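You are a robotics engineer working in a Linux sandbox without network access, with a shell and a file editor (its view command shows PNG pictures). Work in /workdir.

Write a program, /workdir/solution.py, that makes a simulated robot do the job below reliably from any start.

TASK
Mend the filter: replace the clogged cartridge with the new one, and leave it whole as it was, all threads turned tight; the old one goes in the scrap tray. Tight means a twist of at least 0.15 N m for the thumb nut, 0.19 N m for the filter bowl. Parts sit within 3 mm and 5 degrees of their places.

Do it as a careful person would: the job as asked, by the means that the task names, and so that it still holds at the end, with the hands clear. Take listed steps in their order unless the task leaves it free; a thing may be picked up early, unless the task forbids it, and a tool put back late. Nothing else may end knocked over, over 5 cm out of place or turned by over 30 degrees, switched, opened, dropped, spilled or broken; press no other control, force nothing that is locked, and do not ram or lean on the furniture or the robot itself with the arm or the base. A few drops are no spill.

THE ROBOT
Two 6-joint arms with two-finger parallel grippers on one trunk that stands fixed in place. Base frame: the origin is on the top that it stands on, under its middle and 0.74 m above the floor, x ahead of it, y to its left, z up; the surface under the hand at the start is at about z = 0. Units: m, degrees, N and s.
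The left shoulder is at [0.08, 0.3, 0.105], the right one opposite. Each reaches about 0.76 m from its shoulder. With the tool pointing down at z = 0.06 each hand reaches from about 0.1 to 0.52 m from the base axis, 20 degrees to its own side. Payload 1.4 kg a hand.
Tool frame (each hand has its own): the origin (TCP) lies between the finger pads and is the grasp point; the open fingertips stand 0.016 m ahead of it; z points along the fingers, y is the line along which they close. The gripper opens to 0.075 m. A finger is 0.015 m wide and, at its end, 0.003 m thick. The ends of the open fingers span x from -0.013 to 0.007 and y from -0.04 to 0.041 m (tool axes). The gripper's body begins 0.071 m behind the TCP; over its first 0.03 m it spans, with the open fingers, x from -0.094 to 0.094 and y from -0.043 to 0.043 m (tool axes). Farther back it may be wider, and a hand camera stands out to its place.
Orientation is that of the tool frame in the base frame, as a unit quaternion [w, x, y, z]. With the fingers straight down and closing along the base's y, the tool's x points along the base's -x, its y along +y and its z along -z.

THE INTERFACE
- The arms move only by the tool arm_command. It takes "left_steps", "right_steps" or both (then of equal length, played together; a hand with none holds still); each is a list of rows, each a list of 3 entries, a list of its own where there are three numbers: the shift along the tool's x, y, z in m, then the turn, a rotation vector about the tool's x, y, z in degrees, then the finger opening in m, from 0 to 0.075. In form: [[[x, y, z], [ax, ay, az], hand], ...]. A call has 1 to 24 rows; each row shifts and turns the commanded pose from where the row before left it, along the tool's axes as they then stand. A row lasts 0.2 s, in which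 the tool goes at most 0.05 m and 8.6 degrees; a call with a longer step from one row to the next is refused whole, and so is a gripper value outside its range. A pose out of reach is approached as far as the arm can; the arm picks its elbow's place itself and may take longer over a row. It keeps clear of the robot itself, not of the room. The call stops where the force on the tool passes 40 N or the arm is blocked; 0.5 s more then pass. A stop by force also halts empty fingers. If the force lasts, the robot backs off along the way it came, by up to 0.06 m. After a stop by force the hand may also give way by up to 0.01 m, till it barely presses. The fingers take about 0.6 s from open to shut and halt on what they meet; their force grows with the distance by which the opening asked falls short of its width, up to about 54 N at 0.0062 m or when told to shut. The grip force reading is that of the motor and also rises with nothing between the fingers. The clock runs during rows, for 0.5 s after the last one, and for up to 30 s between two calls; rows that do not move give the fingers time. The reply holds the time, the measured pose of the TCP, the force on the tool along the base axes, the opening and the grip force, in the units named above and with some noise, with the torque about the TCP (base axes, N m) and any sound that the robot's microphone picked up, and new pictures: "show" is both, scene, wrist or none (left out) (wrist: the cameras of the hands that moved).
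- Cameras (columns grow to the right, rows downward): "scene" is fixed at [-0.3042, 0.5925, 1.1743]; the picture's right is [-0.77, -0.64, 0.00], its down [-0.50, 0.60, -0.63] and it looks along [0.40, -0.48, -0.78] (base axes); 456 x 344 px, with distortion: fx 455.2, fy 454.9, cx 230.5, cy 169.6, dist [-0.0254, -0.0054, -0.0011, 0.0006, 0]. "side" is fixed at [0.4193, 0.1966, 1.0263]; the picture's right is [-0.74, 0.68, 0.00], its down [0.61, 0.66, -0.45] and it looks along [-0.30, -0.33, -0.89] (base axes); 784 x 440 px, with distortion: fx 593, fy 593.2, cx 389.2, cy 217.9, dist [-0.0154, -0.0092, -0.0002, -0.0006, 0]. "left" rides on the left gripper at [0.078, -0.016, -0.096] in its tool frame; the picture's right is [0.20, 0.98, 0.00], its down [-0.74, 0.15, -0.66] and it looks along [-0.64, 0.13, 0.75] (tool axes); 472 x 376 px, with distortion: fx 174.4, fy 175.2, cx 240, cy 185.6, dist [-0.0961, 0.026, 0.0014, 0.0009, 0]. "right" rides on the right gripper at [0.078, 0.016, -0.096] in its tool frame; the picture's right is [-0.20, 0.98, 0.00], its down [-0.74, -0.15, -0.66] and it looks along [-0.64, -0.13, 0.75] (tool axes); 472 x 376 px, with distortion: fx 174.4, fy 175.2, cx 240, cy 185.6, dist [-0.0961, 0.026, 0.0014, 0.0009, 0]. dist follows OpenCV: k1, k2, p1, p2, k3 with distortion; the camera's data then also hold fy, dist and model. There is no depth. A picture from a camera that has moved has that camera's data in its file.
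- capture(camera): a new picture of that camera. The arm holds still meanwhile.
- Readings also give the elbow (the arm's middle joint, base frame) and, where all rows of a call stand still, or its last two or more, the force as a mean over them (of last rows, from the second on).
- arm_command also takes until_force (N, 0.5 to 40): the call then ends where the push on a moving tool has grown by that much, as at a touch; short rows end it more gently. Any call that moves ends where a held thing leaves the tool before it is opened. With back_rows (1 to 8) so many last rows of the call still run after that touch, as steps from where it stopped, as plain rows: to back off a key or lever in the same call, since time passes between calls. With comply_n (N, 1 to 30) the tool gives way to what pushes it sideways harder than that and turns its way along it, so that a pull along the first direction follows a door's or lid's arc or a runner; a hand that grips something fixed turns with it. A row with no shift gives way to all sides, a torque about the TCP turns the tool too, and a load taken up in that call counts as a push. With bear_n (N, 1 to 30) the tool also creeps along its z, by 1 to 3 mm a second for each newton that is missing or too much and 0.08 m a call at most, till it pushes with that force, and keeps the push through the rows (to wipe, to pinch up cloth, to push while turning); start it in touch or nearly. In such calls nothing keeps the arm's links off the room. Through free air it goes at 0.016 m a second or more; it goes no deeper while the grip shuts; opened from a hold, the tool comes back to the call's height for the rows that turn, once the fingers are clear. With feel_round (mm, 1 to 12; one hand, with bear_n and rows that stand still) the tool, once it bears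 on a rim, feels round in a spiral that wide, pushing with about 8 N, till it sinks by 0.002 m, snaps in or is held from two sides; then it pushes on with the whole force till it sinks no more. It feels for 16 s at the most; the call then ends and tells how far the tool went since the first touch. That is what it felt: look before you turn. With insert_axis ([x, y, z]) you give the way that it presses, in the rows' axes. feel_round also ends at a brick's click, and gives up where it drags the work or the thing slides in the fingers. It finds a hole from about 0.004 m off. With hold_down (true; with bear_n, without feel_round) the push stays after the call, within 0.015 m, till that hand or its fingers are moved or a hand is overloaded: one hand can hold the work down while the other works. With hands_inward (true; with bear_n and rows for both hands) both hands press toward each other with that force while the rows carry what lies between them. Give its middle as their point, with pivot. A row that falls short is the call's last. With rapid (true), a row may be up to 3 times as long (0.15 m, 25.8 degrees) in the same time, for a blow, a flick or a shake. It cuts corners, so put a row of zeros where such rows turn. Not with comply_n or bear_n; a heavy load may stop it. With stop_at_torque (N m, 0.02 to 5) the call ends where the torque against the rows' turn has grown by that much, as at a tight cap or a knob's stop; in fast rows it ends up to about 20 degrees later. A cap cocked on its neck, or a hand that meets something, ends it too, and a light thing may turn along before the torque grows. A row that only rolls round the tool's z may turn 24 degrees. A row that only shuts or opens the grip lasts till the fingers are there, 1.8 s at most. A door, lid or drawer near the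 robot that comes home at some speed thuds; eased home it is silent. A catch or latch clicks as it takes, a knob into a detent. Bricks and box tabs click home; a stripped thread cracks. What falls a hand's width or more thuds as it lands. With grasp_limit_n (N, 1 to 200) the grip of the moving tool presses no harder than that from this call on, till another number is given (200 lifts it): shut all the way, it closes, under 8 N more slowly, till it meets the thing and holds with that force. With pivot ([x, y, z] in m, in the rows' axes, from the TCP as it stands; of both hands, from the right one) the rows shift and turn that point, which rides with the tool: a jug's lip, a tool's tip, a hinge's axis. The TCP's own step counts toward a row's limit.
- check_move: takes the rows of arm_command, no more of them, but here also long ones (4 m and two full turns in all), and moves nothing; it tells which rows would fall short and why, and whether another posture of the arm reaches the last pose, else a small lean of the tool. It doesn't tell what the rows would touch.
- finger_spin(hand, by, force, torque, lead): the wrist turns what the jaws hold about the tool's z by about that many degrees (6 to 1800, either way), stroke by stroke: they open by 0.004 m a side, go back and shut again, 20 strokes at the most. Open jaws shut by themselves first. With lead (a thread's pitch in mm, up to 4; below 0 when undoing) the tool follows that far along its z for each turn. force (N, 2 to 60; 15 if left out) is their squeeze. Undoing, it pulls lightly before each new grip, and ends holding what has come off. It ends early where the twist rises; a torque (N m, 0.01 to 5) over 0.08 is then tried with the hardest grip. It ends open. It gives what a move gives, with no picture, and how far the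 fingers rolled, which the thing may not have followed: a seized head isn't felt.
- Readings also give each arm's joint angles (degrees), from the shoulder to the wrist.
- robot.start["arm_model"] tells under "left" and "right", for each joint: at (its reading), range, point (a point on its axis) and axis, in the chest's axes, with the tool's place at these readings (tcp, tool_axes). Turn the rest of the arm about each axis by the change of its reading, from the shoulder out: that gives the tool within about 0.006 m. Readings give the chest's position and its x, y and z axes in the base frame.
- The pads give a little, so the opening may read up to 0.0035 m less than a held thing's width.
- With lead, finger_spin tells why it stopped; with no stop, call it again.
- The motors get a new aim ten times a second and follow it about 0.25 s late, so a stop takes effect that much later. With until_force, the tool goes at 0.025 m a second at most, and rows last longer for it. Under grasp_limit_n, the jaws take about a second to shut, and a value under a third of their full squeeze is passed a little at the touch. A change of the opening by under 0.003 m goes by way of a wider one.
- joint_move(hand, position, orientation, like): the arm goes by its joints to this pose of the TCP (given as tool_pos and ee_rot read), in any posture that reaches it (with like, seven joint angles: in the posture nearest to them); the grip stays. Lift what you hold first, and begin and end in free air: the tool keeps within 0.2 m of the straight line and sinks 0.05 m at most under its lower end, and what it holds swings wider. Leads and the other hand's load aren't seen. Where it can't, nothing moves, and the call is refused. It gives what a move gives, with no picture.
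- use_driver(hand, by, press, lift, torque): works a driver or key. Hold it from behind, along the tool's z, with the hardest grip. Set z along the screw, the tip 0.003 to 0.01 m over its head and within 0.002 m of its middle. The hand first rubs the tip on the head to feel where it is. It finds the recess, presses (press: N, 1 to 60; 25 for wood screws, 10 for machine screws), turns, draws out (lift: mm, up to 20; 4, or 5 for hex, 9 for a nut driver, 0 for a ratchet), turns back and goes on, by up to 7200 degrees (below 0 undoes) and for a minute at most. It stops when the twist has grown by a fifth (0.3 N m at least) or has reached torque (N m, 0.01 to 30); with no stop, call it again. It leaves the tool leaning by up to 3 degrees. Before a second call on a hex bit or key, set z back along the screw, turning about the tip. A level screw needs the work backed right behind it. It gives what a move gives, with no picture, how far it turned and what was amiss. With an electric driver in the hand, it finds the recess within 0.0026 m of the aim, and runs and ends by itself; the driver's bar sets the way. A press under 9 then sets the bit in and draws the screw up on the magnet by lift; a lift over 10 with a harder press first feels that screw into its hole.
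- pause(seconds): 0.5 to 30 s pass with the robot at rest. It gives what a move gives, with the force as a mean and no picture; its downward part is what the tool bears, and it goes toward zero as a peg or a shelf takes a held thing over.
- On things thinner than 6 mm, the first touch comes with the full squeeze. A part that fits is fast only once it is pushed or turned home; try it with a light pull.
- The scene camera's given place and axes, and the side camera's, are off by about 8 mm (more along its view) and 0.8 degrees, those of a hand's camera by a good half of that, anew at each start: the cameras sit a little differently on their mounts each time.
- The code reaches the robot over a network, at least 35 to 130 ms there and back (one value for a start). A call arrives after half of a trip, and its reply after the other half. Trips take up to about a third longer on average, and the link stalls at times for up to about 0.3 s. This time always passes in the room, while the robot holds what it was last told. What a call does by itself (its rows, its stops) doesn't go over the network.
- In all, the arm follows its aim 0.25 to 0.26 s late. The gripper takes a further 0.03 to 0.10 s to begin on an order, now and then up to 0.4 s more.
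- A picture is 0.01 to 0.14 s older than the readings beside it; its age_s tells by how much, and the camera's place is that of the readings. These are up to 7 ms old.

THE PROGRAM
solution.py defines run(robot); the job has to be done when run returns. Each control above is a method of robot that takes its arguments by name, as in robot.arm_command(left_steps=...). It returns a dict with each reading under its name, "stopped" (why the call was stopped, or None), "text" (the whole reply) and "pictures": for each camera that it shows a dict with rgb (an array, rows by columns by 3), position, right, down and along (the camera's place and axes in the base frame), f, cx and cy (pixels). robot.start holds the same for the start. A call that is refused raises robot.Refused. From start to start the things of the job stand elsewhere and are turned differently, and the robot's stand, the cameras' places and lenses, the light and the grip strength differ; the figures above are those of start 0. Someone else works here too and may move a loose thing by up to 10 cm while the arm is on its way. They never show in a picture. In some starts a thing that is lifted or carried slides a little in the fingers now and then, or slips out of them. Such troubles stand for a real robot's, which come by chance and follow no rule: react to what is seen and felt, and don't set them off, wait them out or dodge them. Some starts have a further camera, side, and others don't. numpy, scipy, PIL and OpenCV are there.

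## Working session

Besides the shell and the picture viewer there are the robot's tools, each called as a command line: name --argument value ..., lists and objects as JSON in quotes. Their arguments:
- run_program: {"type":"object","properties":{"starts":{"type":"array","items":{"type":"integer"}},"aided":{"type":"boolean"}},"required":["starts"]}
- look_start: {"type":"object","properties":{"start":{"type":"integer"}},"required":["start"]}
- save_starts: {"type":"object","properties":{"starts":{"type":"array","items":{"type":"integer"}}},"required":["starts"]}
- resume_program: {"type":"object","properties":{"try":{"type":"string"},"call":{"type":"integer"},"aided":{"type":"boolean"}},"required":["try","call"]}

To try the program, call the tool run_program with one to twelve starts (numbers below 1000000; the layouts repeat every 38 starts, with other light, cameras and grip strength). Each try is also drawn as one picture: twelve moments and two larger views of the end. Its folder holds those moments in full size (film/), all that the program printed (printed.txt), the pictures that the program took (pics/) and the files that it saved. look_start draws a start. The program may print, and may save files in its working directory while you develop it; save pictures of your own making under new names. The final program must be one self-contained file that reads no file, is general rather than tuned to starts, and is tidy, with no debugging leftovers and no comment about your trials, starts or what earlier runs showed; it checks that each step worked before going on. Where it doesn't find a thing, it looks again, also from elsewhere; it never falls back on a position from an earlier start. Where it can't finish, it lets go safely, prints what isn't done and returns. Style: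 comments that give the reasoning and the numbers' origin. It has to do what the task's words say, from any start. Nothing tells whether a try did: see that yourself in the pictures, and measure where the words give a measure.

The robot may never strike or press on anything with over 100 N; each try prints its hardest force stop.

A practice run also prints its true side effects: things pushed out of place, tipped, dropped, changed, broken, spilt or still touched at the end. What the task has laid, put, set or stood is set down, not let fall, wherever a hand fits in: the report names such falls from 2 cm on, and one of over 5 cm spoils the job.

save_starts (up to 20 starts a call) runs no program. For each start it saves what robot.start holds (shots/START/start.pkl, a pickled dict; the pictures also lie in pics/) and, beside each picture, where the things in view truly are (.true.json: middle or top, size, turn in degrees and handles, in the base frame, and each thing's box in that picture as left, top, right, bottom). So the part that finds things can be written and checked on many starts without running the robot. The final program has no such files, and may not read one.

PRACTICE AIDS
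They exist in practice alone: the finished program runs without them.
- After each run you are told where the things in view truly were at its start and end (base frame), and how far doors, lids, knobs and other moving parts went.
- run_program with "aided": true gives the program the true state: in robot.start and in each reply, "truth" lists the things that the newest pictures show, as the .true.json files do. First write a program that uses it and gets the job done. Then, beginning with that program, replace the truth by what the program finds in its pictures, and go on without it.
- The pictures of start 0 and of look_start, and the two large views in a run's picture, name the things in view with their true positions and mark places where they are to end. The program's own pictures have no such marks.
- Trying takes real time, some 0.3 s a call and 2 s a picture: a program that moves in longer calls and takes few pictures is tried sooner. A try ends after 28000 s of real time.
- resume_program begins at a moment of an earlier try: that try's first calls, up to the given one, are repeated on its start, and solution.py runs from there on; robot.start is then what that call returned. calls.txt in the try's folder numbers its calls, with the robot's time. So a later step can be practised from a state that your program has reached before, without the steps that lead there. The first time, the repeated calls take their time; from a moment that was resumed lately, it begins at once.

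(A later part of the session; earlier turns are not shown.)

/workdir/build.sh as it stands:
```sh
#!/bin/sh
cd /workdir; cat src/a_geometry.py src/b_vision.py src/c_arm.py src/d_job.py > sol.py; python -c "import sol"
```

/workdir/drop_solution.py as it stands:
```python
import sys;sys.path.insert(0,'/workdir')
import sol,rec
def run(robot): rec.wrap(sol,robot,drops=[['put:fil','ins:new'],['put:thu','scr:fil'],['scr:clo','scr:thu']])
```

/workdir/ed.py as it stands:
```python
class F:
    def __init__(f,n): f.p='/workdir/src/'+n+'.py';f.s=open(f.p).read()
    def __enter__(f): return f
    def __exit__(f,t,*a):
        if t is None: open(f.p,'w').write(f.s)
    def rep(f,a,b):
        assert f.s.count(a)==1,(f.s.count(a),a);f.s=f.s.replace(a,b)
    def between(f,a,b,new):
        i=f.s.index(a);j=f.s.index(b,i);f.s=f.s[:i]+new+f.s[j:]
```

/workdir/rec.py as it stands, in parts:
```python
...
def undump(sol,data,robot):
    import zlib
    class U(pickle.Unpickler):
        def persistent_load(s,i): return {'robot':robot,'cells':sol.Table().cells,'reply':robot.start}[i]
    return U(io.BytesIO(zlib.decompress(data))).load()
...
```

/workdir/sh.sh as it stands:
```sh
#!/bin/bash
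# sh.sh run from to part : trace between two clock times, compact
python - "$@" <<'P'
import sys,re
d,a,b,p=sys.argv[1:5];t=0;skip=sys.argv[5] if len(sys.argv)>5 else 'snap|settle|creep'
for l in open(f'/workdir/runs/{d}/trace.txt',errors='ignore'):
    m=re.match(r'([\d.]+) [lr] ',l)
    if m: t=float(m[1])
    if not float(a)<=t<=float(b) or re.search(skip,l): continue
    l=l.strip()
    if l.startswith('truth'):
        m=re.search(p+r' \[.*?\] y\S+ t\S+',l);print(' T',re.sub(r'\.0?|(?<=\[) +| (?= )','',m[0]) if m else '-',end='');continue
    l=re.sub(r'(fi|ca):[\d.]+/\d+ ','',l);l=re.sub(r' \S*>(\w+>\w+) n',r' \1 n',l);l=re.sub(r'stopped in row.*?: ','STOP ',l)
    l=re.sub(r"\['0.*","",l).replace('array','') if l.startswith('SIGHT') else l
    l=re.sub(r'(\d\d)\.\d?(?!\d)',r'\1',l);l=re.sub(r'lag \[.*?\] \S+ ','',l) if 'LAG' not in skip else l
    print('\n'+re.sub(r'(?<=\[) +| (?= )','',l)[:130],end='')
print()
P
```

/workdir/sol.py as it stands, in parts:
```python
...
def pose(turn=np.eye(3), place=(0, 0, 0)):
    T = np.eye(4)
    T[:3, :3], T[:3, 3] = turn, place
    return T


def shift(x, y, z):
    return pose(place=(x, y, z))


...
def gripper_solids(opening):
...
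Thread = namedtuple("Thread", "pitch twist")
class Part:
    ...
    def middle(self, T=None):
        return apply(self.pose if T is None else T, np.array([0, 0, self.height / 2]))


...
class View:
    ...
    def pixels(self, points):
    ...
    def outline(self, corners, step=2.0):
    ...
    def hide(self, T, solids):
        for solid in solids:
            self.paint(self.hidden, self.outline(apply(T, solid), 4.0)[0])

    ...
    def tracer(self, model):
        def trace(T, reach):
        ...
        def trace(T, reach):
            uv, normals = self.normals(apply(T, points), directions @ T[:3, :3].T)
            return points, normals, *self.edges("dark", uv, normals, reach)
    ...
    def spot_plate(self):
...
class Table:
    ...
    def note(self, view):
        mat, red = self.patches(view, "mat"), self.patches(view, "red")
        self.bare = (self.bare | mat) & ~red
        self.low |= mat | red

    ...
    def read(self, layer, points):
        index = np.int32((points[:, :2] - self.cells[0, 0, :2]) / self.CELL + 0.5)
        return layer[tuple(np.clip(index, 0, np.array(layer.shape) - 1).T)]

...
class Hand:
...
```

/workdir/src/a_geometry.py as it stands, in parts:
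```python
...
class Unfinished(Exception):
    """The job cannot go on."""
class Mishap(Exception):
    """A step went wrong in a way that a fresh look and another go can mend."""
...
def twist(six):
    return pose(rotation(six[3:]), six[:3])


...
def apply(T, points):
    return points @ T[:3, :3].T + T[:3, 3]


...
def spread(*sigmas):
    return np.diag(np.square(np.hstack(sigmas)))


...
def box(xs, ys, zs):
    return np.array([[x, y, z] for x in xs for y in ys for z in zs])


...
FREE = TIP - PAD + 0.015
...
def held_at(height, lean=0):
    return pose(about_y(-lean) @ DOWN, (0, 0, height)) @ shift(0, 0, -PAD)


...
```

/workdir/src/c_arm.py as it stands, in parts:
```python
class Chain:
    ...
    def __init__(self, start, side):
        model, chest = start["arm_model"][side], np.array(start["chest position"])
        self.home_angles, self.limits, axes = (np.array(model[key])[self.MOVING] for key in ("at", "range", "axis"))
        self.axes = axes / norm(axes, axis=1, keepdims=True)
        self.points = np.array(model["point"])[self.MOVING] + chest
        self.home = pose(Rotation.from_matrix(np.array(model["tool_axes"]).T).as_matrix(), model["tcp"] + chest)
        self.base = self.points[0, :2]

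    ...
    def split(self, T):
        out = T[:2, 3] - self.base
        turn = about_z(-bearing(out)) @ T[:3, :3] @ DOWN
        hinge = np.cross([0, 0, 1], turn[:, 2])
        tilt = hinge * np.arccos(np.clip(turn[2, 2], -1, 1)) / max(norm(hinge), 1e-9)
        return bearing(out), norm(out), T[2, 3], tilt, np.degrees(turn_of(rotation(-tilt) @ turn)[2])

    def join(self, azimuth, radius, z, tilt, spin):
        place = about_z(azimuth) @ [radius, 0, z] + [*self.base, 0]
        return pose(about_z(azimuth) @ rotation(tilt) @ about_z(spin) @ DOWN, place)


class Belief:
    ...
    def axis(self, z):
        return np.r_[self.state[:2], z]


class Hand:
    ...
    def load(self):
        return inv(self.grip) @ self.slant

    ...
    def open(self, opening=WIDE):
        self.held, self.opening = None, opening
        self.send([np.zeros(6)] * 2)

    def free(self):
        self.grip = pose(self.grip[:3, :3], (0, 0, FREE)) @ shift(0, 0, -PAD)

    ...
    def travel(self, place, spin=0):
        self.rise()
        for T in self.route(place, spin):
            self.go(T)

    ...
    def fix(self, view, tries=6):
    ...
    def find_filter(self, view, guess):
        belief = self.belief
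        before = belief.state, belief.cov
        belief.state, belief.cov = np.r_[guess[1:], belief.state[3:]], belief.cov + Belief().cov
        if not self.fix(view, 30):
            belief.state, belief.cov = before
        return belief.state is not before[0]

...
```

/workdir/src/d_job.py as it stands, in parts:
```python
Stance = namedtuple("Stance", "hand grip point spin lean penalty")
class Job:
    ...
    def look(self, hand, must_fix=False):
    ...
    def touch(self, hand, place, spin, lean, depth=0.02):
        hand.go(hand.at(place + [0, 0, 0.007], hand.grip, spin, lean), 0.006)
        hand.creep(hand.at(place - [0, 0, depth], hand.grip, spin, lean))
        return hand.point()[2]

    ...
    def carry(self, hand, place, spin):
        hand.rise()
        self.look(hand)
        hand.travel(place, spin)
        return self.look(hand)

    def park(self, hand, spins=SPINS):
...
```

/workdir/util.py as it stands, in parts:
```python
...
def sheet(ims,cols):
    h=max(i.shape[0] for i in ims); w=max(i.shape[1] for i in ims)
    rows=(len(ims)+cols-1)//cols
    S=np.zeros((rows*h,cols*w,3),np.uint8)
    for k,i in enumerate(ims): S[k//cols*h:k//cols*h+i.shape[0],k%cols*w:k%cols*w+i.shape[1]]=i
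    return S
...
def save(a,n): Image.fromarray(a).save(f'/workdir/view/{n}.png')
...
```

run_program --starts '[1009]' --aided true

```text
start 1009: the program ran to its end; ended at 871 s after 566 calls; force stops 0; side effects: none; picture: runs/037_start1009/film.png
truly, at the start (base frame, m): cartridge middle [0.31, 0.092, 0.022], turned -130.0 degrees; thumb nut middle [0.22, 0.1, 0.103], turned -90.0 degrees; filter bowl middle [0.22, 0.1, 0.084], turned -90.0 degrees; clogged cartridge middle [0.22, 0.1, 0.074], turned -90.0 degrees; scrap top [0.225, 0.367, 0.004], turned -54.0 degrees; scrap tray middle [0.225, 0.367, 0.018], turned -54.0 degrees; leaflet middle [0.553, 0.105, 0.133], turned -83.0 degrees; dust mask middle [0.6, 0.6, 0.032], turned -70.0 degrees
truly, at the end (base frame, m): cartridge middle [0.22, 0.101, 0.074], turned -118.0 degrees; thumb nut middle [0.22, 0.1, 0.103], turned -60.0 degrees; filter bowl middle [0.22, 0.1, 0.084], turned 35.0 degrees; clogged cartridge middle [0.225, 0.374, 0.026], turned -20.0 degrees; scrap top [0.225, 0.367, 0.004], turned -54.0 degrees; scrap tray middle [0.225, 0.367, 0.018], turned -54.0 degrees; leaflet middle [0.553, 0.105, 0.133], turned -83.0 degrees
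cpu 32 clock 871 looks 48
```

View /workdir/runs/036_start1009/film.png

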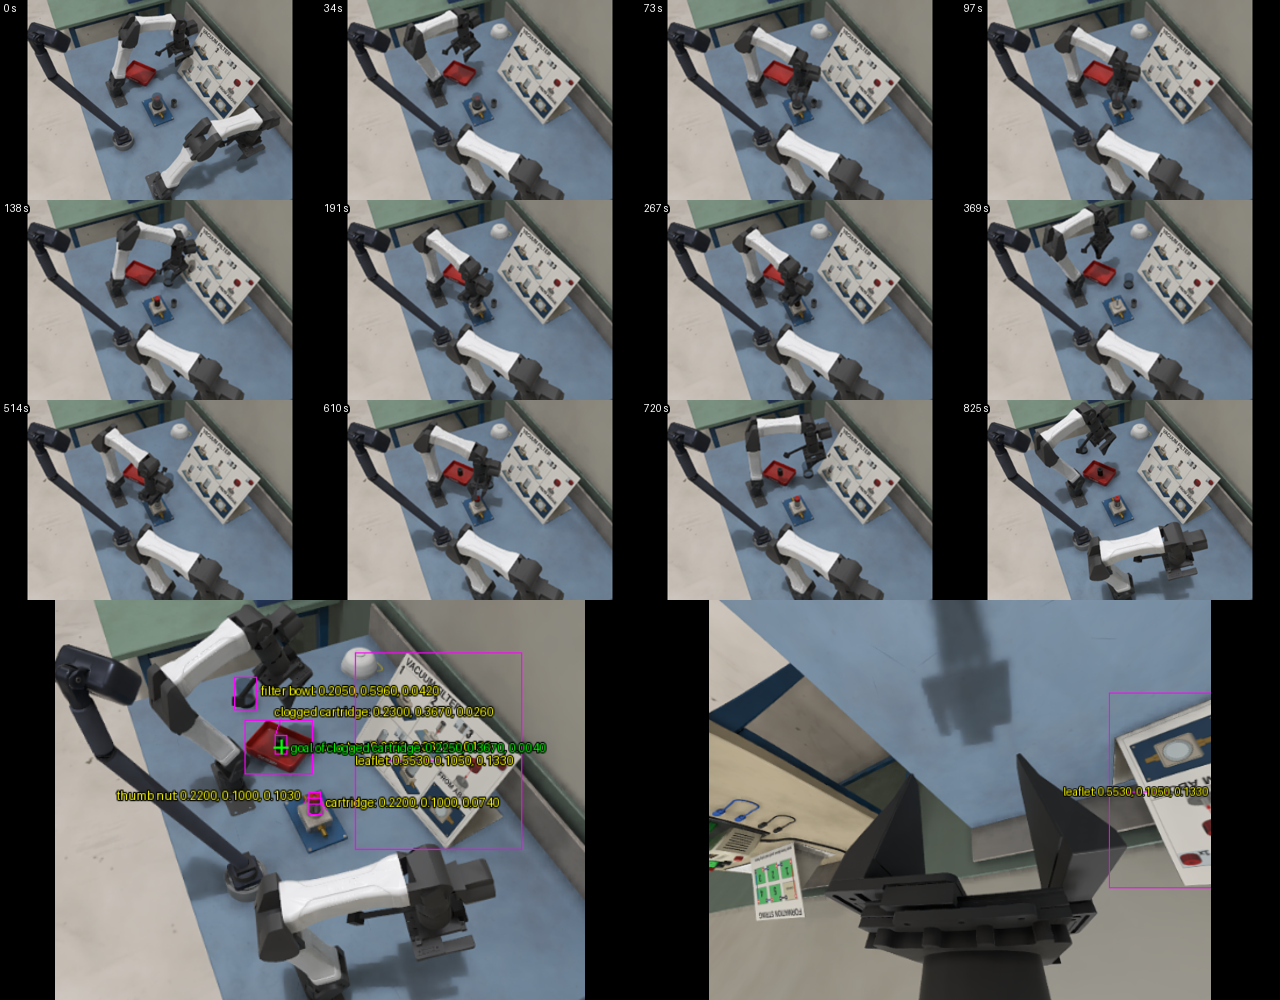

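```bash
cd /workdir && ls runs/036_start1009; ls runs/036_start1009/pics | tail -32 | grep png | tr '\n' ' '; awk '$2>700' runs/036_start1009/calls.txt | awk '{printf "%s:%s:%s ", $1,$2,substr($4,1,3)}'; echo; ./sh.sh 037_start1009 715 770 bowl 'snap|settle|creep|LAG_' | cut -c1-140
```

```text
calls.txt
film
film.png
pics
printed.txt
solution.py
547_left.png 549_left.png 551_left.png 556_left.png 558_left.png 562_left.png 565_left.png 570_left.png 572_left.png 576_left.png 578_left.png 583_left.png 585_left.png 589_left.png 591_left.png 595_left.png 460:700.3:arm 461:701.9:arm 462:703.4:arm 463:704.2:arm 464:706.1:arm 465:707.1:arm 466:708.0:arm 467:711.3:arm 468:712.1:arm 469:712.9:arm 470:714.1:arm 471:714.9:arm 472:716.8:arm 473:718.2:arm 474:720.3:arm 475:721.1:arm 476:722.8:arm 477:725.1:arm 478:726.3:arm 479:727.2:arm 480:727.6:che 481:728.5:arm 482:729.9:arm 483:733.2:arm 484:734.0:arm 485:734.3:che 486:735.1:arm 487:738.0:arm 488:738.9:arm 489:739.5:che 490:740.4:arm 491:742.1:arm 492:744.4:arm 493:745.2:arm 494:746.1:arm 495:746.6:che 496:747.4:arm 497:750.5:arm 498:751.4:arm 499:751.9:che 500:752.8:arm 501:754.9:arm 502:757.9:arm 503:759.0:arm 504:759.8:arm 505:760.4:che 506:761.2:arm 507:762.5:arm 508:765.8:arm 509:767.0:arm 510:767.9:arm 511:768.9:arm 512:769.2:che 513:770.1:arm 514:771.6:arm 515:777.1:arm 516:777.9:arm 517:780.0:arm 518:780.8:arm 519:781.4:che 520:782.2:arm 521:784.6:arm 522:786.4:arm 523:788.4:arm 524:789.2:arm 525:789.8:che 526:790.6:arm 527:792.8:arm 528:797.9:arm 529:799.7:arm 530:800.6:arm 531:801.1:che 532:801.9:arm 533:804.0:arm 534:805.4:arm 535:806.6:arm 536:807.4:arm 537:807.9:che 538:808.8:arm 539:810.4:arm 540:811.6:arm 541:813.5:arm 542:814.3:arm 543:815.8:arm 544:817.4:arm 545:819.5:arm 546:820.3:arm 547:821.4:arm 548:822.4:arm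 549:824.4:arm 

LOOK 38 fixed p [111 121 86] T bowl [113 123 0] y-31 t0
SIGHT filter bowl (([113, 123, 0.1]), 'up') ['1.00', '1.00', '0.08', '0.28', '0.11', '0.22', '0.24', '0.38', '0.33', '0.15', '0.37
718 l close_in>go n5 p [111 122 29] sp1 lag [-1.9 -1.1 2.9] -0.4 F [1 1 0] tz 0.01 op 74 0
LOOK 39 fixed p [115 123 24] T bowl [113 123 0] y-31 t0
SIGHT filter bowl (([112, 123, 0.8]), 'up') 
722 l close_in>go n1 p [114 123 23] sp-0 lag [2.1 0.2 -0.3] 0.0 F [0 0 0] tz 0.04 op 74 0
725 l close_in>shut n2 p [111 123 22] sp-0 lag [-1. 0.2 -1.6] 0.1 F [2 0 0] tz -0.02 op 51 34
726 l close_in>go n4 p [112 123 26] sp-0 lag [0.1 0. -4.5] -0.0 F [0 0 -1] tz 0.03 op 51 34
728 l rise>go n7 p [112 122 136] sp-0 lag [0.5 -0.8 -3.4] -0.0 F [-2 0 -3] tz 0.00 op 51 32
LOOK 40 fixed p [113 122 136] held [-1.5 -0.2 52 0.4] T bowl [106 125 133] y-28 t12
731 l travel>go n4 p [36 143 137] sp-1 lag [2.8 -1.1 -2.4] -0.1 F [2 0 1] tz -0.06 op 51 31
733 l travel>go n9 p [-32 43 138] sp99 lag [1. 1.1 -1.2] 0.1 F [-1 2 -2] tz -0.09 op 51 32
734 l travel>go n3 p [-3.6 3.2 136] sp100 lag [-3.1 2.9 -2.6] -0.2 F [-2 3 -6] tz -0.03 op 51 31
LOOK 41 fixed p [-3.3 3.5 135] held [-1.3 -0.2 52 0.3] T bowl [-6 10 132] y37 t10
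736 l hover>go n2 p [-1.1 1.1 117] sp100 lag [-1.1 1.2 -0.1] -0.1 F [0 0 2] tz -0.06 op 51 31
LOOK 42 fixed p [0.1 -1.1 117] held [-1.3 -0.2 52 0.2] T bowl [-1 4 115] y37 t6
742 l hover>go n1 p [-0.3 -0.4 117] sp100 lag [-0.1 -0.4 -0. ] -0.2 F [0 -1 0] tz -0.02 op 51 31
LOOK 43 fixed p [-0.2 -0.5 117] held [-1.4 -0.2 52 0.3] T bowl [-2 5 115] y37 t6
744 l screw_on>go n2 p [0.1 1.4 100] sp100 lag [0.2 1.3 1. ] 0.2 F [0 0 -1] tz -0.02 op 51 32
745 l screw_on>go n2 p [0. 2.1 80] sp100 lag [0. 1.9 0.8] -0.0 F [-5 3 -5] tz 0.03 op 51 32
746 l hover>go n2 p [0.6 1.5 66] sp100 lag [0.6 1.5 2.4] -0.0 F [2 -1 1] tz -0.01 op 51 31
LOOK 44 fixed p [1.5 1.4 64 ] held [-1.3 -0.2 52 0.3] T bowl [2 3 62] y37 t0
749 l hover>go n1 p [0.5 0.5 62] sp100 lag [0.5 0.4 -1.2] -0.1 F [0 0 0] tz -0.03 op 51 32
LOOK 45 fixed p [-0.2 -0.5 63] held [-1.3 -0.2 52 0.3] T bowl [0 1 61] y37 t0
752 l touch>go n2 p [-4.1 1.9 58] sp100 lag [-0.5 -1.1 -0.7] 0.1 F [2 -1 0] tz 0.03 op 51 32
758 l touch>go n3 p [0.6 0.3 58] sp100 lag [0.5 0.4 -0.8] 0.4 F [2 -1 0] tz -0.01 op 51 32
```

```bash
cd /workdir && python - <<'EOF'
import cv2,util,glob,json,numpy as np
fs=sorted(glob.glob('runs/036_start1009/pics/*_left.png'))[-24:]
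ims=[]
for f in fs[:-2]:
    j=json.load(open(f[:-4]+'.json'));print(f[-12:-9],np.round(j['position'],3),end='; ')
for f in fs[1:13]:
    im=cv2.imread(f)[...,::-1].copy();cv2.putText(im,f[-12:-9],(5,20),0,.7,(255,255,0),2);ims.append(cv2.resize(im,None,fx=.8,fy=.8))
util.save(util.sheet(ims,4),'ov')
EOF
cat > solution.py <<'EOF'
def run(robot):
    print(robot.start['text'][:1200])
EOF
```

```text
516 [0.277 0.24  0.222]; 519 [0.278 0.24  0.162]; 526 [0.248 0.243 0.269]; 532 [0.161 0.074 0.282]; 537 [0.189 0.278 0.26 ]; 539 [0.255 0.206 0.275]; 541 [0.255 0.206 0.275]; 545 [0.012 0.158 0.286]; 547 [0.012 0.158 0.286]; 549 [0.115 0.097 0.27 ]; 551 [0.115 0.097 0.27 ]; 556 [0.204 0.215 0.277]; 558 [0.204 0.215 0.277]; 562 [0.148 0.448 0.278]; 565 [0.148 0.448 0.278]; 570 [0.343 0.223 0.275]; 572 [0.343 0.223 0.275]; 576 [0.115 0.1   0.27 ]; 578 [0.115 0.1   0.27 ]; 583 [0.227 0.481 0.277]; 585 [0.227 0.481 0.277]; 589 [0.148 0.446 0.277]; 
```

View /workdir/view/ov.png

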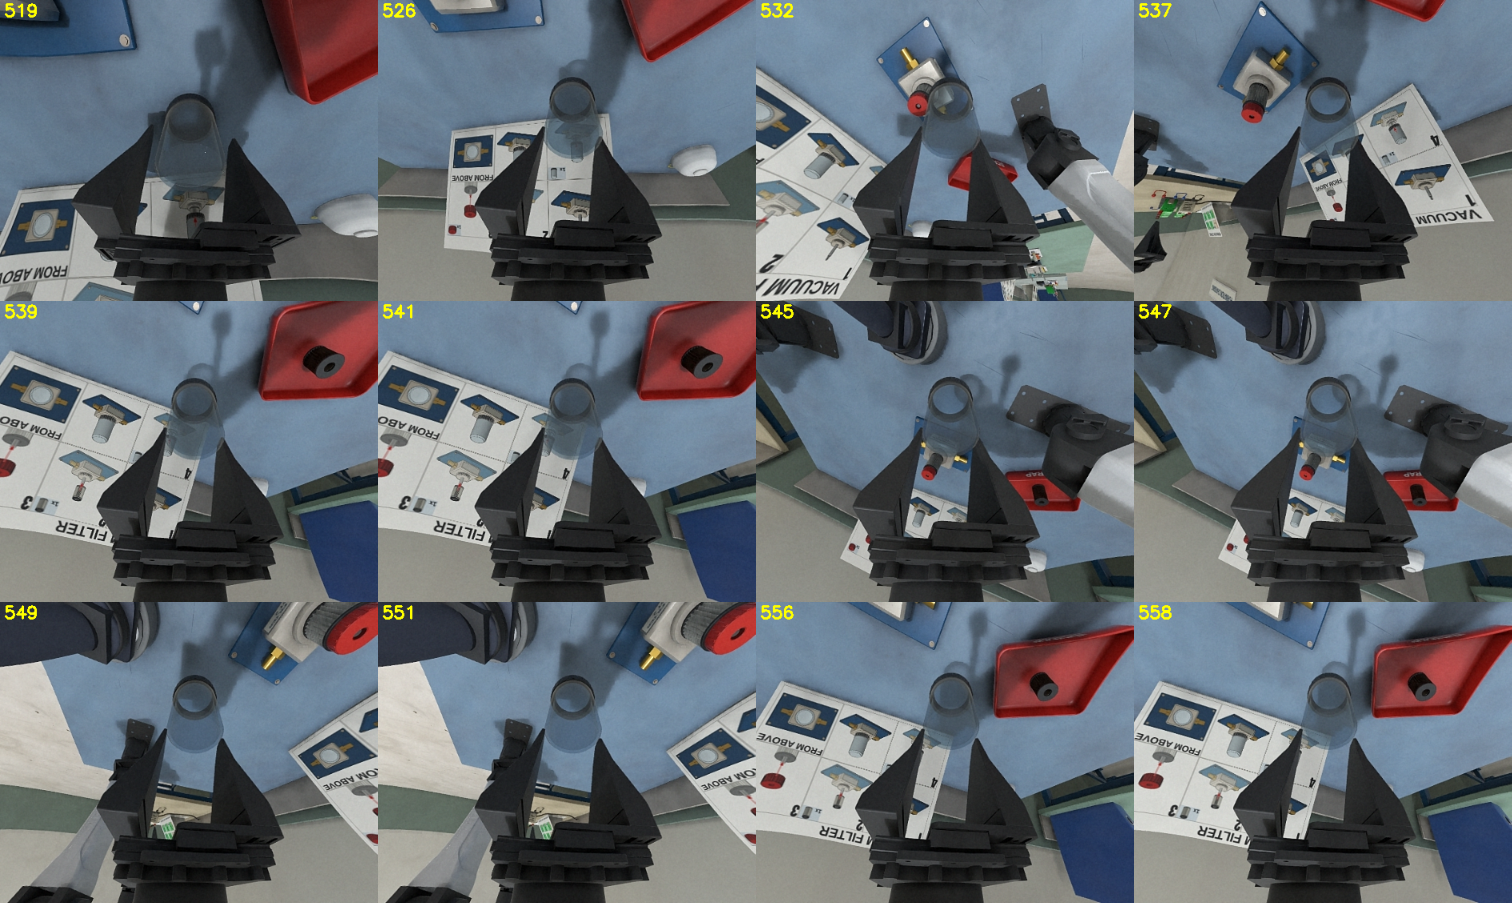

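resume_program --try "036_start1009" --call 478

```text
start 1009: the program ran to its end; ended at 726 s after 0 calls; force stops 0; side effects: vf bowl is still touched; picture: runs/038_start1009/film.png
truly, at the start (base frame, m): cartridge middle [0.31, 0.092, 0.022], turned -130.0 degrees; thumb nut middle [0.22, 0.1, 0.103], turned -90.0 degrees; filter bowl middle [0.22, 0.1, 0.084], turned -90.0 degrees; clogged cartridge middle [0.22, 0.1, 0.074], turned -90.0 degrees; scrap top [0.225, 0.367, 0.004], turned -54.0 degrees; scrap tray middle [0.225, 0.367, 0.018], turned -54.0 degrees; leaflet middle [0.553, 0.105, 0.133], turned -83.0 degrees; dust mask middle [0.6, 0.6, 0.032], turned -70.0 degrees
truly, at the end (base frame, m): cartridge middle [0.22, 0.1, 0.074], turned -82.0 degrees; thumb nut middle [0.22, 0.1, 0.103], turned -58.0 degrees; filter bowl middle [0.184, 0.12, 0.138], turned 59.0 degrees; clogged cartridge middle [0.23, 0.367, 0.026], turned -24.0 degrees; scrap top [0.225, 0.367, 0.004], turned -54.0 degrees; scrap tray middle [0.225, 0.367, 0.018], turned -54.0 degrees; leaflet middle [0.553, 0.105, 0.133], turned -83.0 degrees
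clock: 726.3
left_tool_pos: [0.1923, 0.1404, 0.1813]
left_ee_rot: [-0.049, -0.396, 0.917, 0.014]
left_contact_force: [-5.0, 6.5, -0.1]
left_ft_torque: [0.07, 0.1, 0.0]
left_opening: 0.0505
left_grip_force: 31.6
left_joint angles: [35.0, -9.3, 0.0, 101.3, 92.3, 86.1, 81.7]
left_elbow: [0.041, 0.313, 0.3662]
right_tool_pos: [0.1446, -0.4511, 0.2223]
right_ee_rot: [0.114, 0.516, 0.845, -0.079]
right_contact_force: [0.1, 0.3, 0.1]
right_ft_torque: [0.04, -0.03, 0.01]
right_opening: 0.075
right_grip_force: 0.0
right_joint angles: [-59.8, -21.1, 0.0, 98.0, 87.3, 91.7, 2.7]
right_elbow: [0.022, -0.235, 0.351]
left joints allow a turn about the tool's z of: [220.0, -30.0]
chest position: [-0.0, 0.0001, 0.105]
chest axes: [[1.0, 0.0, 0.0], [0.0, 1.0, 0.0], [0.0, 0.0, 1.0]]
```

```bash
cd /workdir && cat > e35.py <<'EOF'
from ed import F
with F('c_arm') as f:
    f.rep('''            better, slid = max((fit(shift(*down * [way, 0, way]) @ self.taken, loose)
                                for way in (0, 0.005, 0.01, 0.015, 0.02)), key=lambda found: found[0])
''','''            ways = np.arange(0, self.held.height - self.held.hold + 0.012, 0.005)
            better, slid = max((fit(shift(*down * [way, 0, way]) @ self.taken, loose) for way in ways),
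                               key=lambda found: found[0])
''')
with F('a_geometry') as f:
    f.rep('SAFE = 0.14','SAFE = 0.15')
EOF
python e35.py && ./build.sh && cat > t9.py <<'EOF'
import sys,pickle,glob,json,numpy as np,cv2,sol
from sol import *
np.set_printoptions(suppress=True,precision=1)
L=pickle.load(open('runs/037_start1009/looks.pkl','rb'))[0];l=L[40]
class H:
    feel_held=Hand.feel_held;load=Hand.load
    def tool(s): return s.T
h=H();h.camera=l['camera'];h.held=Part("filter bowl", 0.0275, 0.084, 0.052, 0.045, 35, 0.042, 0.048, Thread(0.002, 0.19), band=0.014)
f0=View.fit;Q=[]
def fit(v,*a,**k): f=f0(v,*a,**k);Q.append(round(f.quality,2));return f
View.fit=fit
for f in sorted(glob.glob('runs/036_start1009/pics/*_left.png'))[-22:-8]:
    j=json.load(open(f[:-4]+'.json'));j['rgb']=cv2.imread(f)[...,::-1];j={**l['lens'],**j}
    v=View(j,l['mat']);v.hide(inv(h.camera),gripper_solids(0.051));h.T=v.pose@inv(h.camera)
    h.grip=l['grip0'];h.slant=np.eye(4);h.taken=h.load();Q.clear();h.feel_held(v);print(f[-12:-9],inv(h.grip)[:3,3]*1000,[float(q) for q in Q])
EOF
python t9.py
```

```text
526 [ 9.5 -0.1 93.9] [0.2199999988079071, 0.3199999928474426, 0.30000001192092896, 0.3799999952316284, 0.36000001430511475, 0.46000000834465027, 0.4399999976158142, 0.5400000214576721, 0.5299999713897705, 0.49000000953674316, 0.800000011920929, 0.7799999713897705]
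532 [ 2.6  1.3 87.5] [0.23999999463558197, 0.25, 0.2199999988079071, 0.18000000715255737, 0.23000000417232513, 0.2199999988079071, 0.25, 0.6399999856948853, 0.699999988079071, 0.6899999976158142, 0.6499999761581421, 0.5699999928474426]
537 [11.  -0.5 85.6] [0.2800000011920929, 0.46000000834465027, 0.33000001311302185, 0.3400000035762787, 0.3700000047683716, 0.46000000834465027, 0.5, 0.4300000071525574, 1.0, 1.0, 0.8899999856948853, 0.75]
539 [ 9.5  0.1 94.1] [0.23999999463558197, 0.23000000417232513, 0.25999999046325684, 0.2800000011920929, 0.33000001311302185, 0.44999998807907104, 0.41999998688697815, 0.5400000214576721, 0.27000001072883606, 0.5600000023841858, 0.7900000214576721, 0.75]
541 [ 8.2  0.3 99.6] [0.25, 0.25, 0.28999999165534973, 0.25, 0.3499999940395355, 0.4300000071525574, 0.4699999988079071, 0.6000000238418579, 0.6299999952316284, 0.1899999976158142, 0.7799999713897705, 0.8100000023841858]
545 [-1.3  0.  52.4] [0.17000000178813934, 0.18000000715255737, 0.20999999344348907, 0.27000001072883606, 0.33000001311302185, 0.27000001072883606, 0.15000000596046448, 0.1899999976158142, 0.23999999463558197, 0.23999999463558197, 0.23000000417232513, 0.3700000047683716]
547 [-1.3  0.  52.4] [0.18000000715255737, 0.1899999976158142, 0.2800000011920929, 0.33000001311302185, 0.3199999928474426, 0.3100000023841858, 0.27000001072883606, 0.20000000298023224, 0.2199999988079071, 0.20999999344348907, 0.23999999463558197, 0.3499999940395355]
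549 [-1.3  0.  52.4] [0.23999999463558197, 0.3199999928474426, 0.3799999952316284, 0.4000000059604645, 0.33000001311302185, 0.2800000011920929, 0.46000000834465027, 0.5299999713897705, 0.5400000214576721, 0.5400000214576721, 0.5299999713897705, 0.30000001192092896]
551 [ 8.8 -1.  92.5] [0.23000000417232513, 0.3199999928474426, 0.27000001072883606, 0.4000000059604645, 0.33000001311302185, 0.3400000035762787, 0.49000000953674316, 0.5299999713897705, 0.550000011920929, 0.6000000238418579, 0.5699999928474426, 0.41999998688697815]
556 [  7.2   1.7 101.4] [0.23000000417232513, 0.23999999463558197, 0.2199999988079071, 0.23000000417232513, 0.2800000011920929, 0.3199999928474426, 0.3100000023841858, 0.3100000023841858, 0.14000000059604645, 0.4699999988079071, 0.6100000143051147, 0.6700000166893005]
558 [  7.3   1.7 101.3] [0.23999999463558197, 0.25, 0.23999999463558197, 0.23999999463558197, 0.28999999165534973, 0.30000001192092896, 0.3199999928474426, 0.27000001072883606, 0.12999999523162842, 0.23000000417232513, 0.5699999928474426, 0.6299999952316284]
562 [ 8.   1.3 97.2] [0.20999999344348907, 0.27000001072883606, 0.3799999952316284, 0.3199999928474426, 0.33000001311302185, 0.28999999165534973, 0.28999999165534973, 0.3499999940395355, 0.41999998688697815, 0.47999998927116394, 0.6200000047683716, 0.550000011920929]
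565 [ 8.1  1.2 97.2] [0.2199999988079071, 0.30000001192092896, 0.3499999940395355, 0.3100000023841858, 0.3199999928474426, 0.27000001072883606, 0.25999999046325684, 0.30000001192092896, 0.4099999964237213, 0.46000000834465027, 0.6200000047683716, 0.5400000214576721]
570 [  7.2   1.8 101.8] [0.20999999344348907, 0.36000001430511475, 0.28999999165534973, 0.23999999463558197, 0.18000000715255737, 0.12999999523162842, 0.1599999964237213, 0.1599999964237213, 0.23000000417232513, 0.15000000596046448, 0.17000000178813934, 0.7200000286102295]
```

```bash
cd /workdir && cat > t9b.py <<'EOF'
exec(open('t9.py').read().split('for f in sorted')[0])
import util
ims=[]
for k in (526,532,537,545,549,556,562,570):
    f=f'runs/036_start1009/pics/{k}_left.png'
    j=json.load(open(f[:-4]+'.json'));j['rgb']=cv2.imread(f)[...,::-1];j={**l['lens'],**j}
    v=View(j,l['mat']);v.hide(inv(h.camera),gripper_solids(0.051));h.T=v.pose@inv(h.camera)
    h.grip=l['grip0'];h.slant=np.eye(4);t=h.load();res=[]
    for z in np.arange(.02,.05,.005):
      for x in (-.01,0,.01,.02):
        st=shift(x,0,z)@t
        fd=v.fit(v.tracer(h.held.model),lambda x:inv(h.camera)@twist(x)@st,spread(.004,.001,.004,.02,.1,1e-4),(5,3,2,2));res.append((fd.quality,twist(fd.x)@st))
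    q,T=max(res,key=lambda r:r[0]);print(k,'%.2f'%q,T[:3,3]*1000,T[:3,2]*57.3,h.T[2,:3]*57.3)
    im=cv2.resize(j['rgb'][50:230,160:340],None,fx=2,fy=2,interpolation=cv2.INTER_CUBIC);im=np.uint8(np.clip(im*1.4,0,255))
    for s,_ in h.held.model:
        for u in v.pixels(v.outline(apply(inv(h.camera)@T,s),4)[0]): cv2.circle(im,tuple(np.int32((u-[160,50]+.5)*2)),1,(255,255,0),-1)
    ims.append(im)
util.save(util.sheet(ims,4),'ov')
EOF
python t9b.py
```

```text
526 1.00 [11.9 -0.9 79.6] [ -0.7   0.3 -57.3] [ -4.5  -0.9 -57.1]
532 0.90 [10.9 -0.5 85.2] [ -1.    0.1 -57.3] [  4.6   3.4 -57. ]
537 1.00 [12.  -0.8 79.5] [ -0.8   0.2 -57.3] [-11.2   4.2 -56. ]
545 1.00 [12.5 -0.6 82.9] [ -1.    0.1 -57.3] [  3.9 -12.8 -55.7]
549 1.00 [14.3 -0.4 90.5] [ -2.2   0.  -57.3] [ -7.8  -1.5 -56.7]
556 1.00 [16.3 -0.4 91.3] [  1.5  -0.  -57.3] [ -3.9  -3.2 -57.1]
562 1.00 [16.4 -0.3 90.9] [  1.7  -0.  -57.3] [ -5.3  -2.8 -57. ]
570 1.00 [15.8 -0.3 94.3] [  1.5  -0.1 -57.3] [ -1.8   4.9 -57.1]
```

View /workdir/view/ov.png

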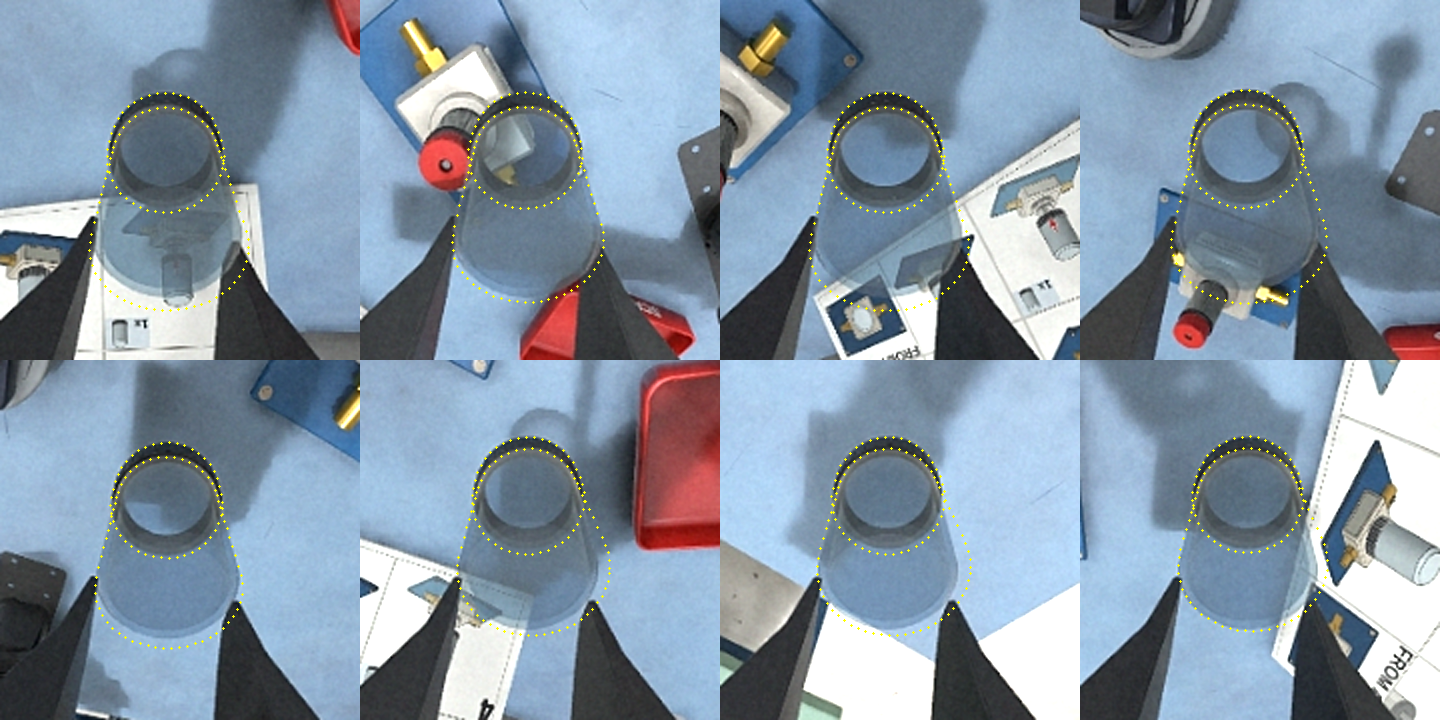

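```bash
cd /workdir && cat > e36.py <<'EOF'
from ed import F
with F('c_arm') as f:
    f.between('        down = self.tool()[:3, :3].T @ [0, 0, -1]\n','        def fit(start','')
    f.between('            loose = spread(0.003, 0.0005','        if quality > 0.4','''            loose = spread(0.003, 0.0007, 0.003, 0.015, 0.08, 1e-4)
            slides = box(np.array([0, -0.25, 0.25, -0.5, 0.5]) * self.held.radius, [0],
                         np.arange(0, self.held.height - self.held.hold + 0.012, 0.006))
            better, slid = max((fit(shift(*slide) @ self.taken, loose) for slide in slides), key=lambda f: f[0])
            if better > max(quality + 0.2, 0.65):
                self.slid += norm((slid - self.taken)[:3, 3])
                quality, load, self.taken = better, slid, slid
''')
    f.rep('self.held, self.slant = part, np.eye(4)','self.held, self.slant, self.slid = part, np.eye(4), 0')
    f.rep('self.grip, self.slant, self.taken = held_at(FREE), np.eye(4), None','self.grip, self.slant, self.taken, self.slid = held_at(FREE), np.eye(4), None, 0')
with F('d_job') as f:
    f.between('        hidden = view.hidden.copy()','        self.table.note(view)','''        if hand.held:
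            hand.feel_held(view)
            view.hide(inv(hand.camera) @ hand.load(), [hand.held.solid])
        view.fixed = hand.fix(view) or (must_fix and hand.find_filter(view, view.spot_plate()))
''')
    f.between('    def carry(','    def park(','''    def carry(self, hand, place, spin, slack=np.inf):
        for move in (hand.rise, lambda: hand.travel(place, spin)):
            move()
            view = self.look(hand)
            if hand.slid > slack:
                raise Mishap(f"the {hand.held.name} slid in the fingers")
        return view

''')
    f.rep('self.carry(hand, self.belief.axis(0), 0)','self.carry(hand, self.belief.axis(0), 0, self.SLACK)')
    f.rep('self.carry(hand, self.belief.axis(0), stroke)','self.carry(hand, self.belief.axis(0), stroke, self.SLACK)')
    f.rep('    RELAY = 50\n','    RELAY = 50\n    SLACK = 0.012\n')
    f.rep('''        for _ in range(5):
            stances = [Stance(hand, hand.grip, place, spin, None, -300''','''        for last in (False, False, False, False, True):
            stances = [Stance(hand, hand.grip, place, spin, None, -300''')
    f.rep('if (seen & ~mat).sum() < 6:','if last or (seen & ~mat).sum() < 6:')
    f.rep('''        raise Unfinished(f"there is no room to put down the {part.name}")
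''','')
    f.rep('self.touch(hand, place, spin, 0)','self.touch(hand, place, spin, 0, 0.05)')
EOF
python e36.py && ./build.sh && sed -i 's/Q.append(round(f.quality,2))/Q.append(round(float(f.quality),2))/; s/h.taken=h.load();/h.taken=h.load();h.slid=0;/; s/\[float(q) for q in Q\]/Q[0],max(Q),len(Q)/' t9.py && time python t9.py; grep -h "LOOK.*held" runs/0{29,33}_*/trace.txt | awk '{n=0;for(i=1;i<=NF;i++) if($i~/^fi:/) n++; c[n]++} END{for(k in c) print k,c[k]}' | sort -n | tr '\n' ';'
```

```text
526 [11.5 -0.7 83.1] 0.22 1.0 46
532 [10.4 -0.4 86.5] 0.24 0.9 46
537 [10.8 -0.5 86.4] 0.28 1.0 46
539 [11.5 -0.7 82.9] 0.24 1.0 46
541 [11.5 -0.7 82.9] 0.25 1.0 46
545 [11.9 -0.4 87.6] 0.17 1.0 46
547 [11.8 -0.4 87.7] 0.18 1.0 46
549 [14.2 -0.5 90.2] 0.24 1.0 46
551 [14.2 -0.5 90.1] 0.23 1.0 46
556 [16.6 -0.4 91.2] 0.23 1.0 46
558 [16.6 -0.4 91.1] 0.24 1.0 46
562 [16.6 -0.4 91. ] 0.21 1.0 46
565 [15.9 -0.2 94.9] 0.22 1.0 46
570 [16.5 -0.4 91.2] 0.21 1.0 46
2 349;7 57;12 1;
real	0m7.206s
user	0m7.238s
sys	0m0.040s
```

```bash
cd /workdir && cat > t11.py <<'EOF'
import sys,pickle,glob,numpy as np,cv2,sol,rec
from sol import *
cv2.setNumThreads(1)
np.set_printoptions(suppress=True,precision=1)
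class R: start={}
f0=View.fit;Q=[]
def fit(v,*a,**k): f=f0(v,*a,**k);Q.append(round(float(f.quality),2));return f
View.fit=fit
N={'filter bowl':'filter bowl','thumb nut':'thumb nut','new cartridge':'cartridge','clogged cartridge':'clogged cartridge'}
n=0;loose=0
for d in sorted(sum((glob.glob('runs/'+g) for g in sys.argv[1:]),[])):
    try: L=pickle.load(open(d+'/looks.pkl','rb'))[0]
    except Exception: continue
    for k,l in enumerate(L):
        if not l['held']: continue
        j=rec.undump(sol,l['job'],R);h=j.hands[l['side']=='right']
        v=View({**l['lens'],'rgb':cv2.imread(f'{d}/look{k:03d}.png')[...,::-1]},l['mat']);v.hide(inv(h.camera),gripper_solids(h.gap))
        h.grip=l['grip0'];before=h.load();old=inv(l['grip'])@h.slant
        if norm((h.taken-before)[:3,3])>.004: h.taken=before
        h.slid=0;Q.clear();h.feel_held(v);n+=1;loose+=len(Q)>1
        if h.slid:
            t=[t for t in l['truth'] if t['name']==N[l['held']]]
            tr=apply(inv(h.tool()),np.array(t[0]['centre'])-l['F0']+[*l['state'][:2],0]) if t else np.full(3,np.nan)
            if h.slid>.006 or norm((old-before)[:3,3])>.006: print(d[5:],k,l['held'][:6],'slid %.0f'%(h.slid*1000),'before',(h.held.middle(before)-tr)*1000,'after',(h.held.middle(h.load())-tr)*1000,Q[0],max(Q))
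print(n,loose)
EOF
python t11.py '029_*' '037_*' > /tmp/a.txt & python t11.py '030_*' '033_*' > /tmp/b.txt; wait; cat /tmp/a.txt /tmp/b.txt
```

```text
029_start11 9 thumb  slid 9 before [ 1.7  0.6 -5.2] after [0.4 0.4 3.5] 0.62 1.0
029_start19 36 filter slid 10 before [ 1.3  0.5 -1.4] after [-10.5  -0.5  -2.4] 0.43 0.76
029_start23 37 filter slid 22 before [  0.3   0.  -28.5] after [ 1.9  0.8 -6.8] 0.5 0.94
029_start35 33 filter slid 20 before [  1.7   0.1 -24.3] after [ 2.3 -0.2 -4.5] 0.26 1.0
029_start37 20 new ca slid 12 before [ -0.5   1.2 -10.7] after [-0.3  1.5  1.4] 0.09 1.0
189 9
030_start41 35 thumb  slid 6 before [0.9 0.1 0.2] after [-2.3 -0.3  4.4] 0.51 0.95
030_start41 42 filter slid 15 before [  0.2  -0.3 -12.7] after [ 0.9 -0.1 -0.7] 0.53 1.0
033_start39 5 filter slid 25 before [  0.4   0.3 -27. ] after [ 4.3  0.5 -2.3] 0.24 0.78
033_start61 4 filter slid 6 before [-3.   0.5  2.8] after [-0.4  0.1 -1.1] 0.46 0.74
381 43
```

```bash
cd /workdir && cat > e37.py <<'EOF'
from ed import F
with F('c_arm') as f:
    f.between('            slides = box(np.array','            better, slid','''            down = self.tool()[:3, :3].T @ [0, 0, -1] * [1, 0, 1]
            slides = [way * (down + [aside, 0, 0]) for aside in (0, -0.2, 0.2, -0.4, 0.4)
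                      for way in np.arange(0, self.held.height - self.held.hold + 0.012, 0.005)]
''')
    f.rep('max(quality + 0.2, 0.65)','max(quality + 0.2, 0.7)')
EOF
python e37.py && ./build.sh && python t9.py | tr '\n' ';'; python t11.py '029_*' '037_*' '027_*' > /tmp/a.txt & python t11.py '030_*' '033_*' > /tmp/b.txt; wait; cat /tmp/a.txt /tmp/b.txt
```

```text
526 [11.4 -0.7 83.1] 0.22 1.0 56;532 [10.7 -0.5 85.7] 0.24 0.9 56;537 [11.1 -0.5 85.2] 0.28 1.0 56;539 [12.  -0.8 80.7] 0.24 1.0 56;541 [11.5 -0.7 82.8] 0.25 1.0 56;545 [12.4 -0.6 84. ] 0.17 1.0 56;547 [12.3 -0.6 84.1] 0.18 1.0 56;549 [14.4 -0.5 89.4] 0.24 1.0 56;551 [14.4 -0.5 89.4] 0.23 1.0 56;556 [15.8 -0.2 96.5] 0.23 1.0 56;558 [15.8 -0.2 96.5] 0.24 1.0 56;562 [16.3 -0.3 93.5] 0.21 1.0 56;565 [16.3 -0.3 93.5] 0.22 1.0 56;570 [15.9 -0.2 96.4] 0.21 1.0 56;027_start22 14 clogge slid 12 before [ -4.8   4.2 -11.5] after [ 0.   4.  -0.8] 0.43 0.98
029_start11 9 thumb  slid 9 before [ 1.7  0.6 -5.2] after [0.6 0.4 3.2] 0.62 1.0
029_start23 37 filter slid 22 before [  0.3   0.  -28.5] after [ 3.5  0.7 -6.5] 0.5 0.94
029_start35 33 filter slid 18 before [  1.7   0.1 -24.3] after [ 2.6 -0.3 -6. ] 0.26 1.0
029_start37 20 new ca slid 12 before [ -0.5   1.2 -10.7] after [0.3 1.5 0.7] 0.09 1.0
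330 12
030_start41 35 thumb  slid 5 before [0.9 0.1 0.2] after [-2.2 -0.2  4.3] 0.51 0.95
030_start41 42 filter slid 15 before [  0.2  -0.3 -12.7] after [ 0.7 -0.2 -0.4] 0.53 1.0
033_start39 5 filter slid 25 before [  0.4   0.3 -27. ] after [ 1.8  0.5 -1.9] 0.24 0.79
033_start61 4 filter slid 6 before [-3.   0.5  2.8] after [-0.4  0.1 -1.1] 0.46 0.74
381 43
```

```bash
cd /workdir && python - <<'EOF'
import glob,re
for f in sorted(glob.glob('runs/029_*/trace.txt')+glob.glob('runs/033_*/trace.txt'))[:16]:
    out=[];cur=None;free=[]
    for l in open(f):
        m=re.match(r'(\S+) (\w) (\S*) n\d+ .* sp(\S+) lag \[.*?\] (\S+) F.* tz (\S+) op (\S+)',l)
        if not m: continue
        if 'prove' in m[3]:
            if cur is None: cur=[];out.append((free[-1:] and max(free),cur));free=[]
            cur.append(m[6][1:] if m[6][0]=='0' else m[6])
        else:
            cur=None
            if m[3]=='screw_on>roll' and float(m[7])<53 and 'torque' not in l and float(m[4])<0: free.append(float(m[6]))
    print(f[5:-10],' | '.join('free %s: %s'%(a,' '.join(c)) for a,c in out))
EOF
```

```text
029_start0 free 0.11: .15 .25 .28 .23 .44 .46 | free 0.26: .32 .36 .36 .37 .73 .62
029_start11 free 0.12: .19 .23 .21 .28 .34 .34 .45 .63 | free 0.12: .29 .33 .41 .45 .44
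029_start12 free 0.13: .16 .33 .26 .37 .35 .42 .54 | free 0.27: .31 .40 .30 .39 .67 .79
029_start19 free 0.1: .15 .33 .26 .38 .33 .31 .38 .40 | free 0.31: .32 .40 .33 .70 .94
029_start2 free 0.11: .15 .26 .31 .35 .41 .39 | free 0.12: .21 .32 .43 .41 .41 1.00
029_start23 free 0.12: .14 .16 .35 .25 .49 .50 | free 0.19: .23 .36 .39 .33 .52 .68
029_start28 free 0.13: .14 .28 .37 .31 .33 .41 .51 | free 0.15: .23 .36 .35 .43 .33 .48 .61
029_start32 free 0.12: .17 .20 .23 .38 .17 .33 .45 .57 | free 0.14: .30 .34 .42 .43
029_start34 free 0.17: .30 .40 .30 .42 .36 .39 .55 | free 0.19: .24 .36 .42 .30 .37 .41 .60 .43
029_start35 free 0.16: .09 .18 .25 .34 .33 .37 .57 .45 | free 0.15: .23 .25 .31 .45 .34 .42 .88
029_start37 free 0.12: .26 .15 .25 .24 .39 .36 .48 .35 .43 .49 | free 0.25: .23 .36 .41 .30 .48 .34 .27 .46 .82
029_start6 free 0.11: .13 .31 .28 .29 .46 .51 | free 0.11: .20 .35 .33 .41 .43
033_start39 
033_start51 free 0.12: .23 .25 .21 .28 .44 .49
033_start53 free 0.13: .14 .33 .27 .32 .35 .41 .53 | free 0.12: .38 .39 .39 .43 .73
033_start55 free 0.11: .22 .17 .32 .30 .32 .45 .34 .50 | free 0.15: .25 .34 .34 .36 .42 .56
```

```bash
cd /workdir && cat > e38.py <<'EOF'
from ed import F
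with F('d_job') as f:
    f.rep('if sorted(twists)[-2] > part.thread.twist + 0.22:','if np.mean(twists[-2:]) > part.thread.twist + 0.25:')
EOF
python e38.py && ./build.sh && cp sol.py bak/sol_039.py && cp drop_solution.py solution.py
```

```text
(no output)
```

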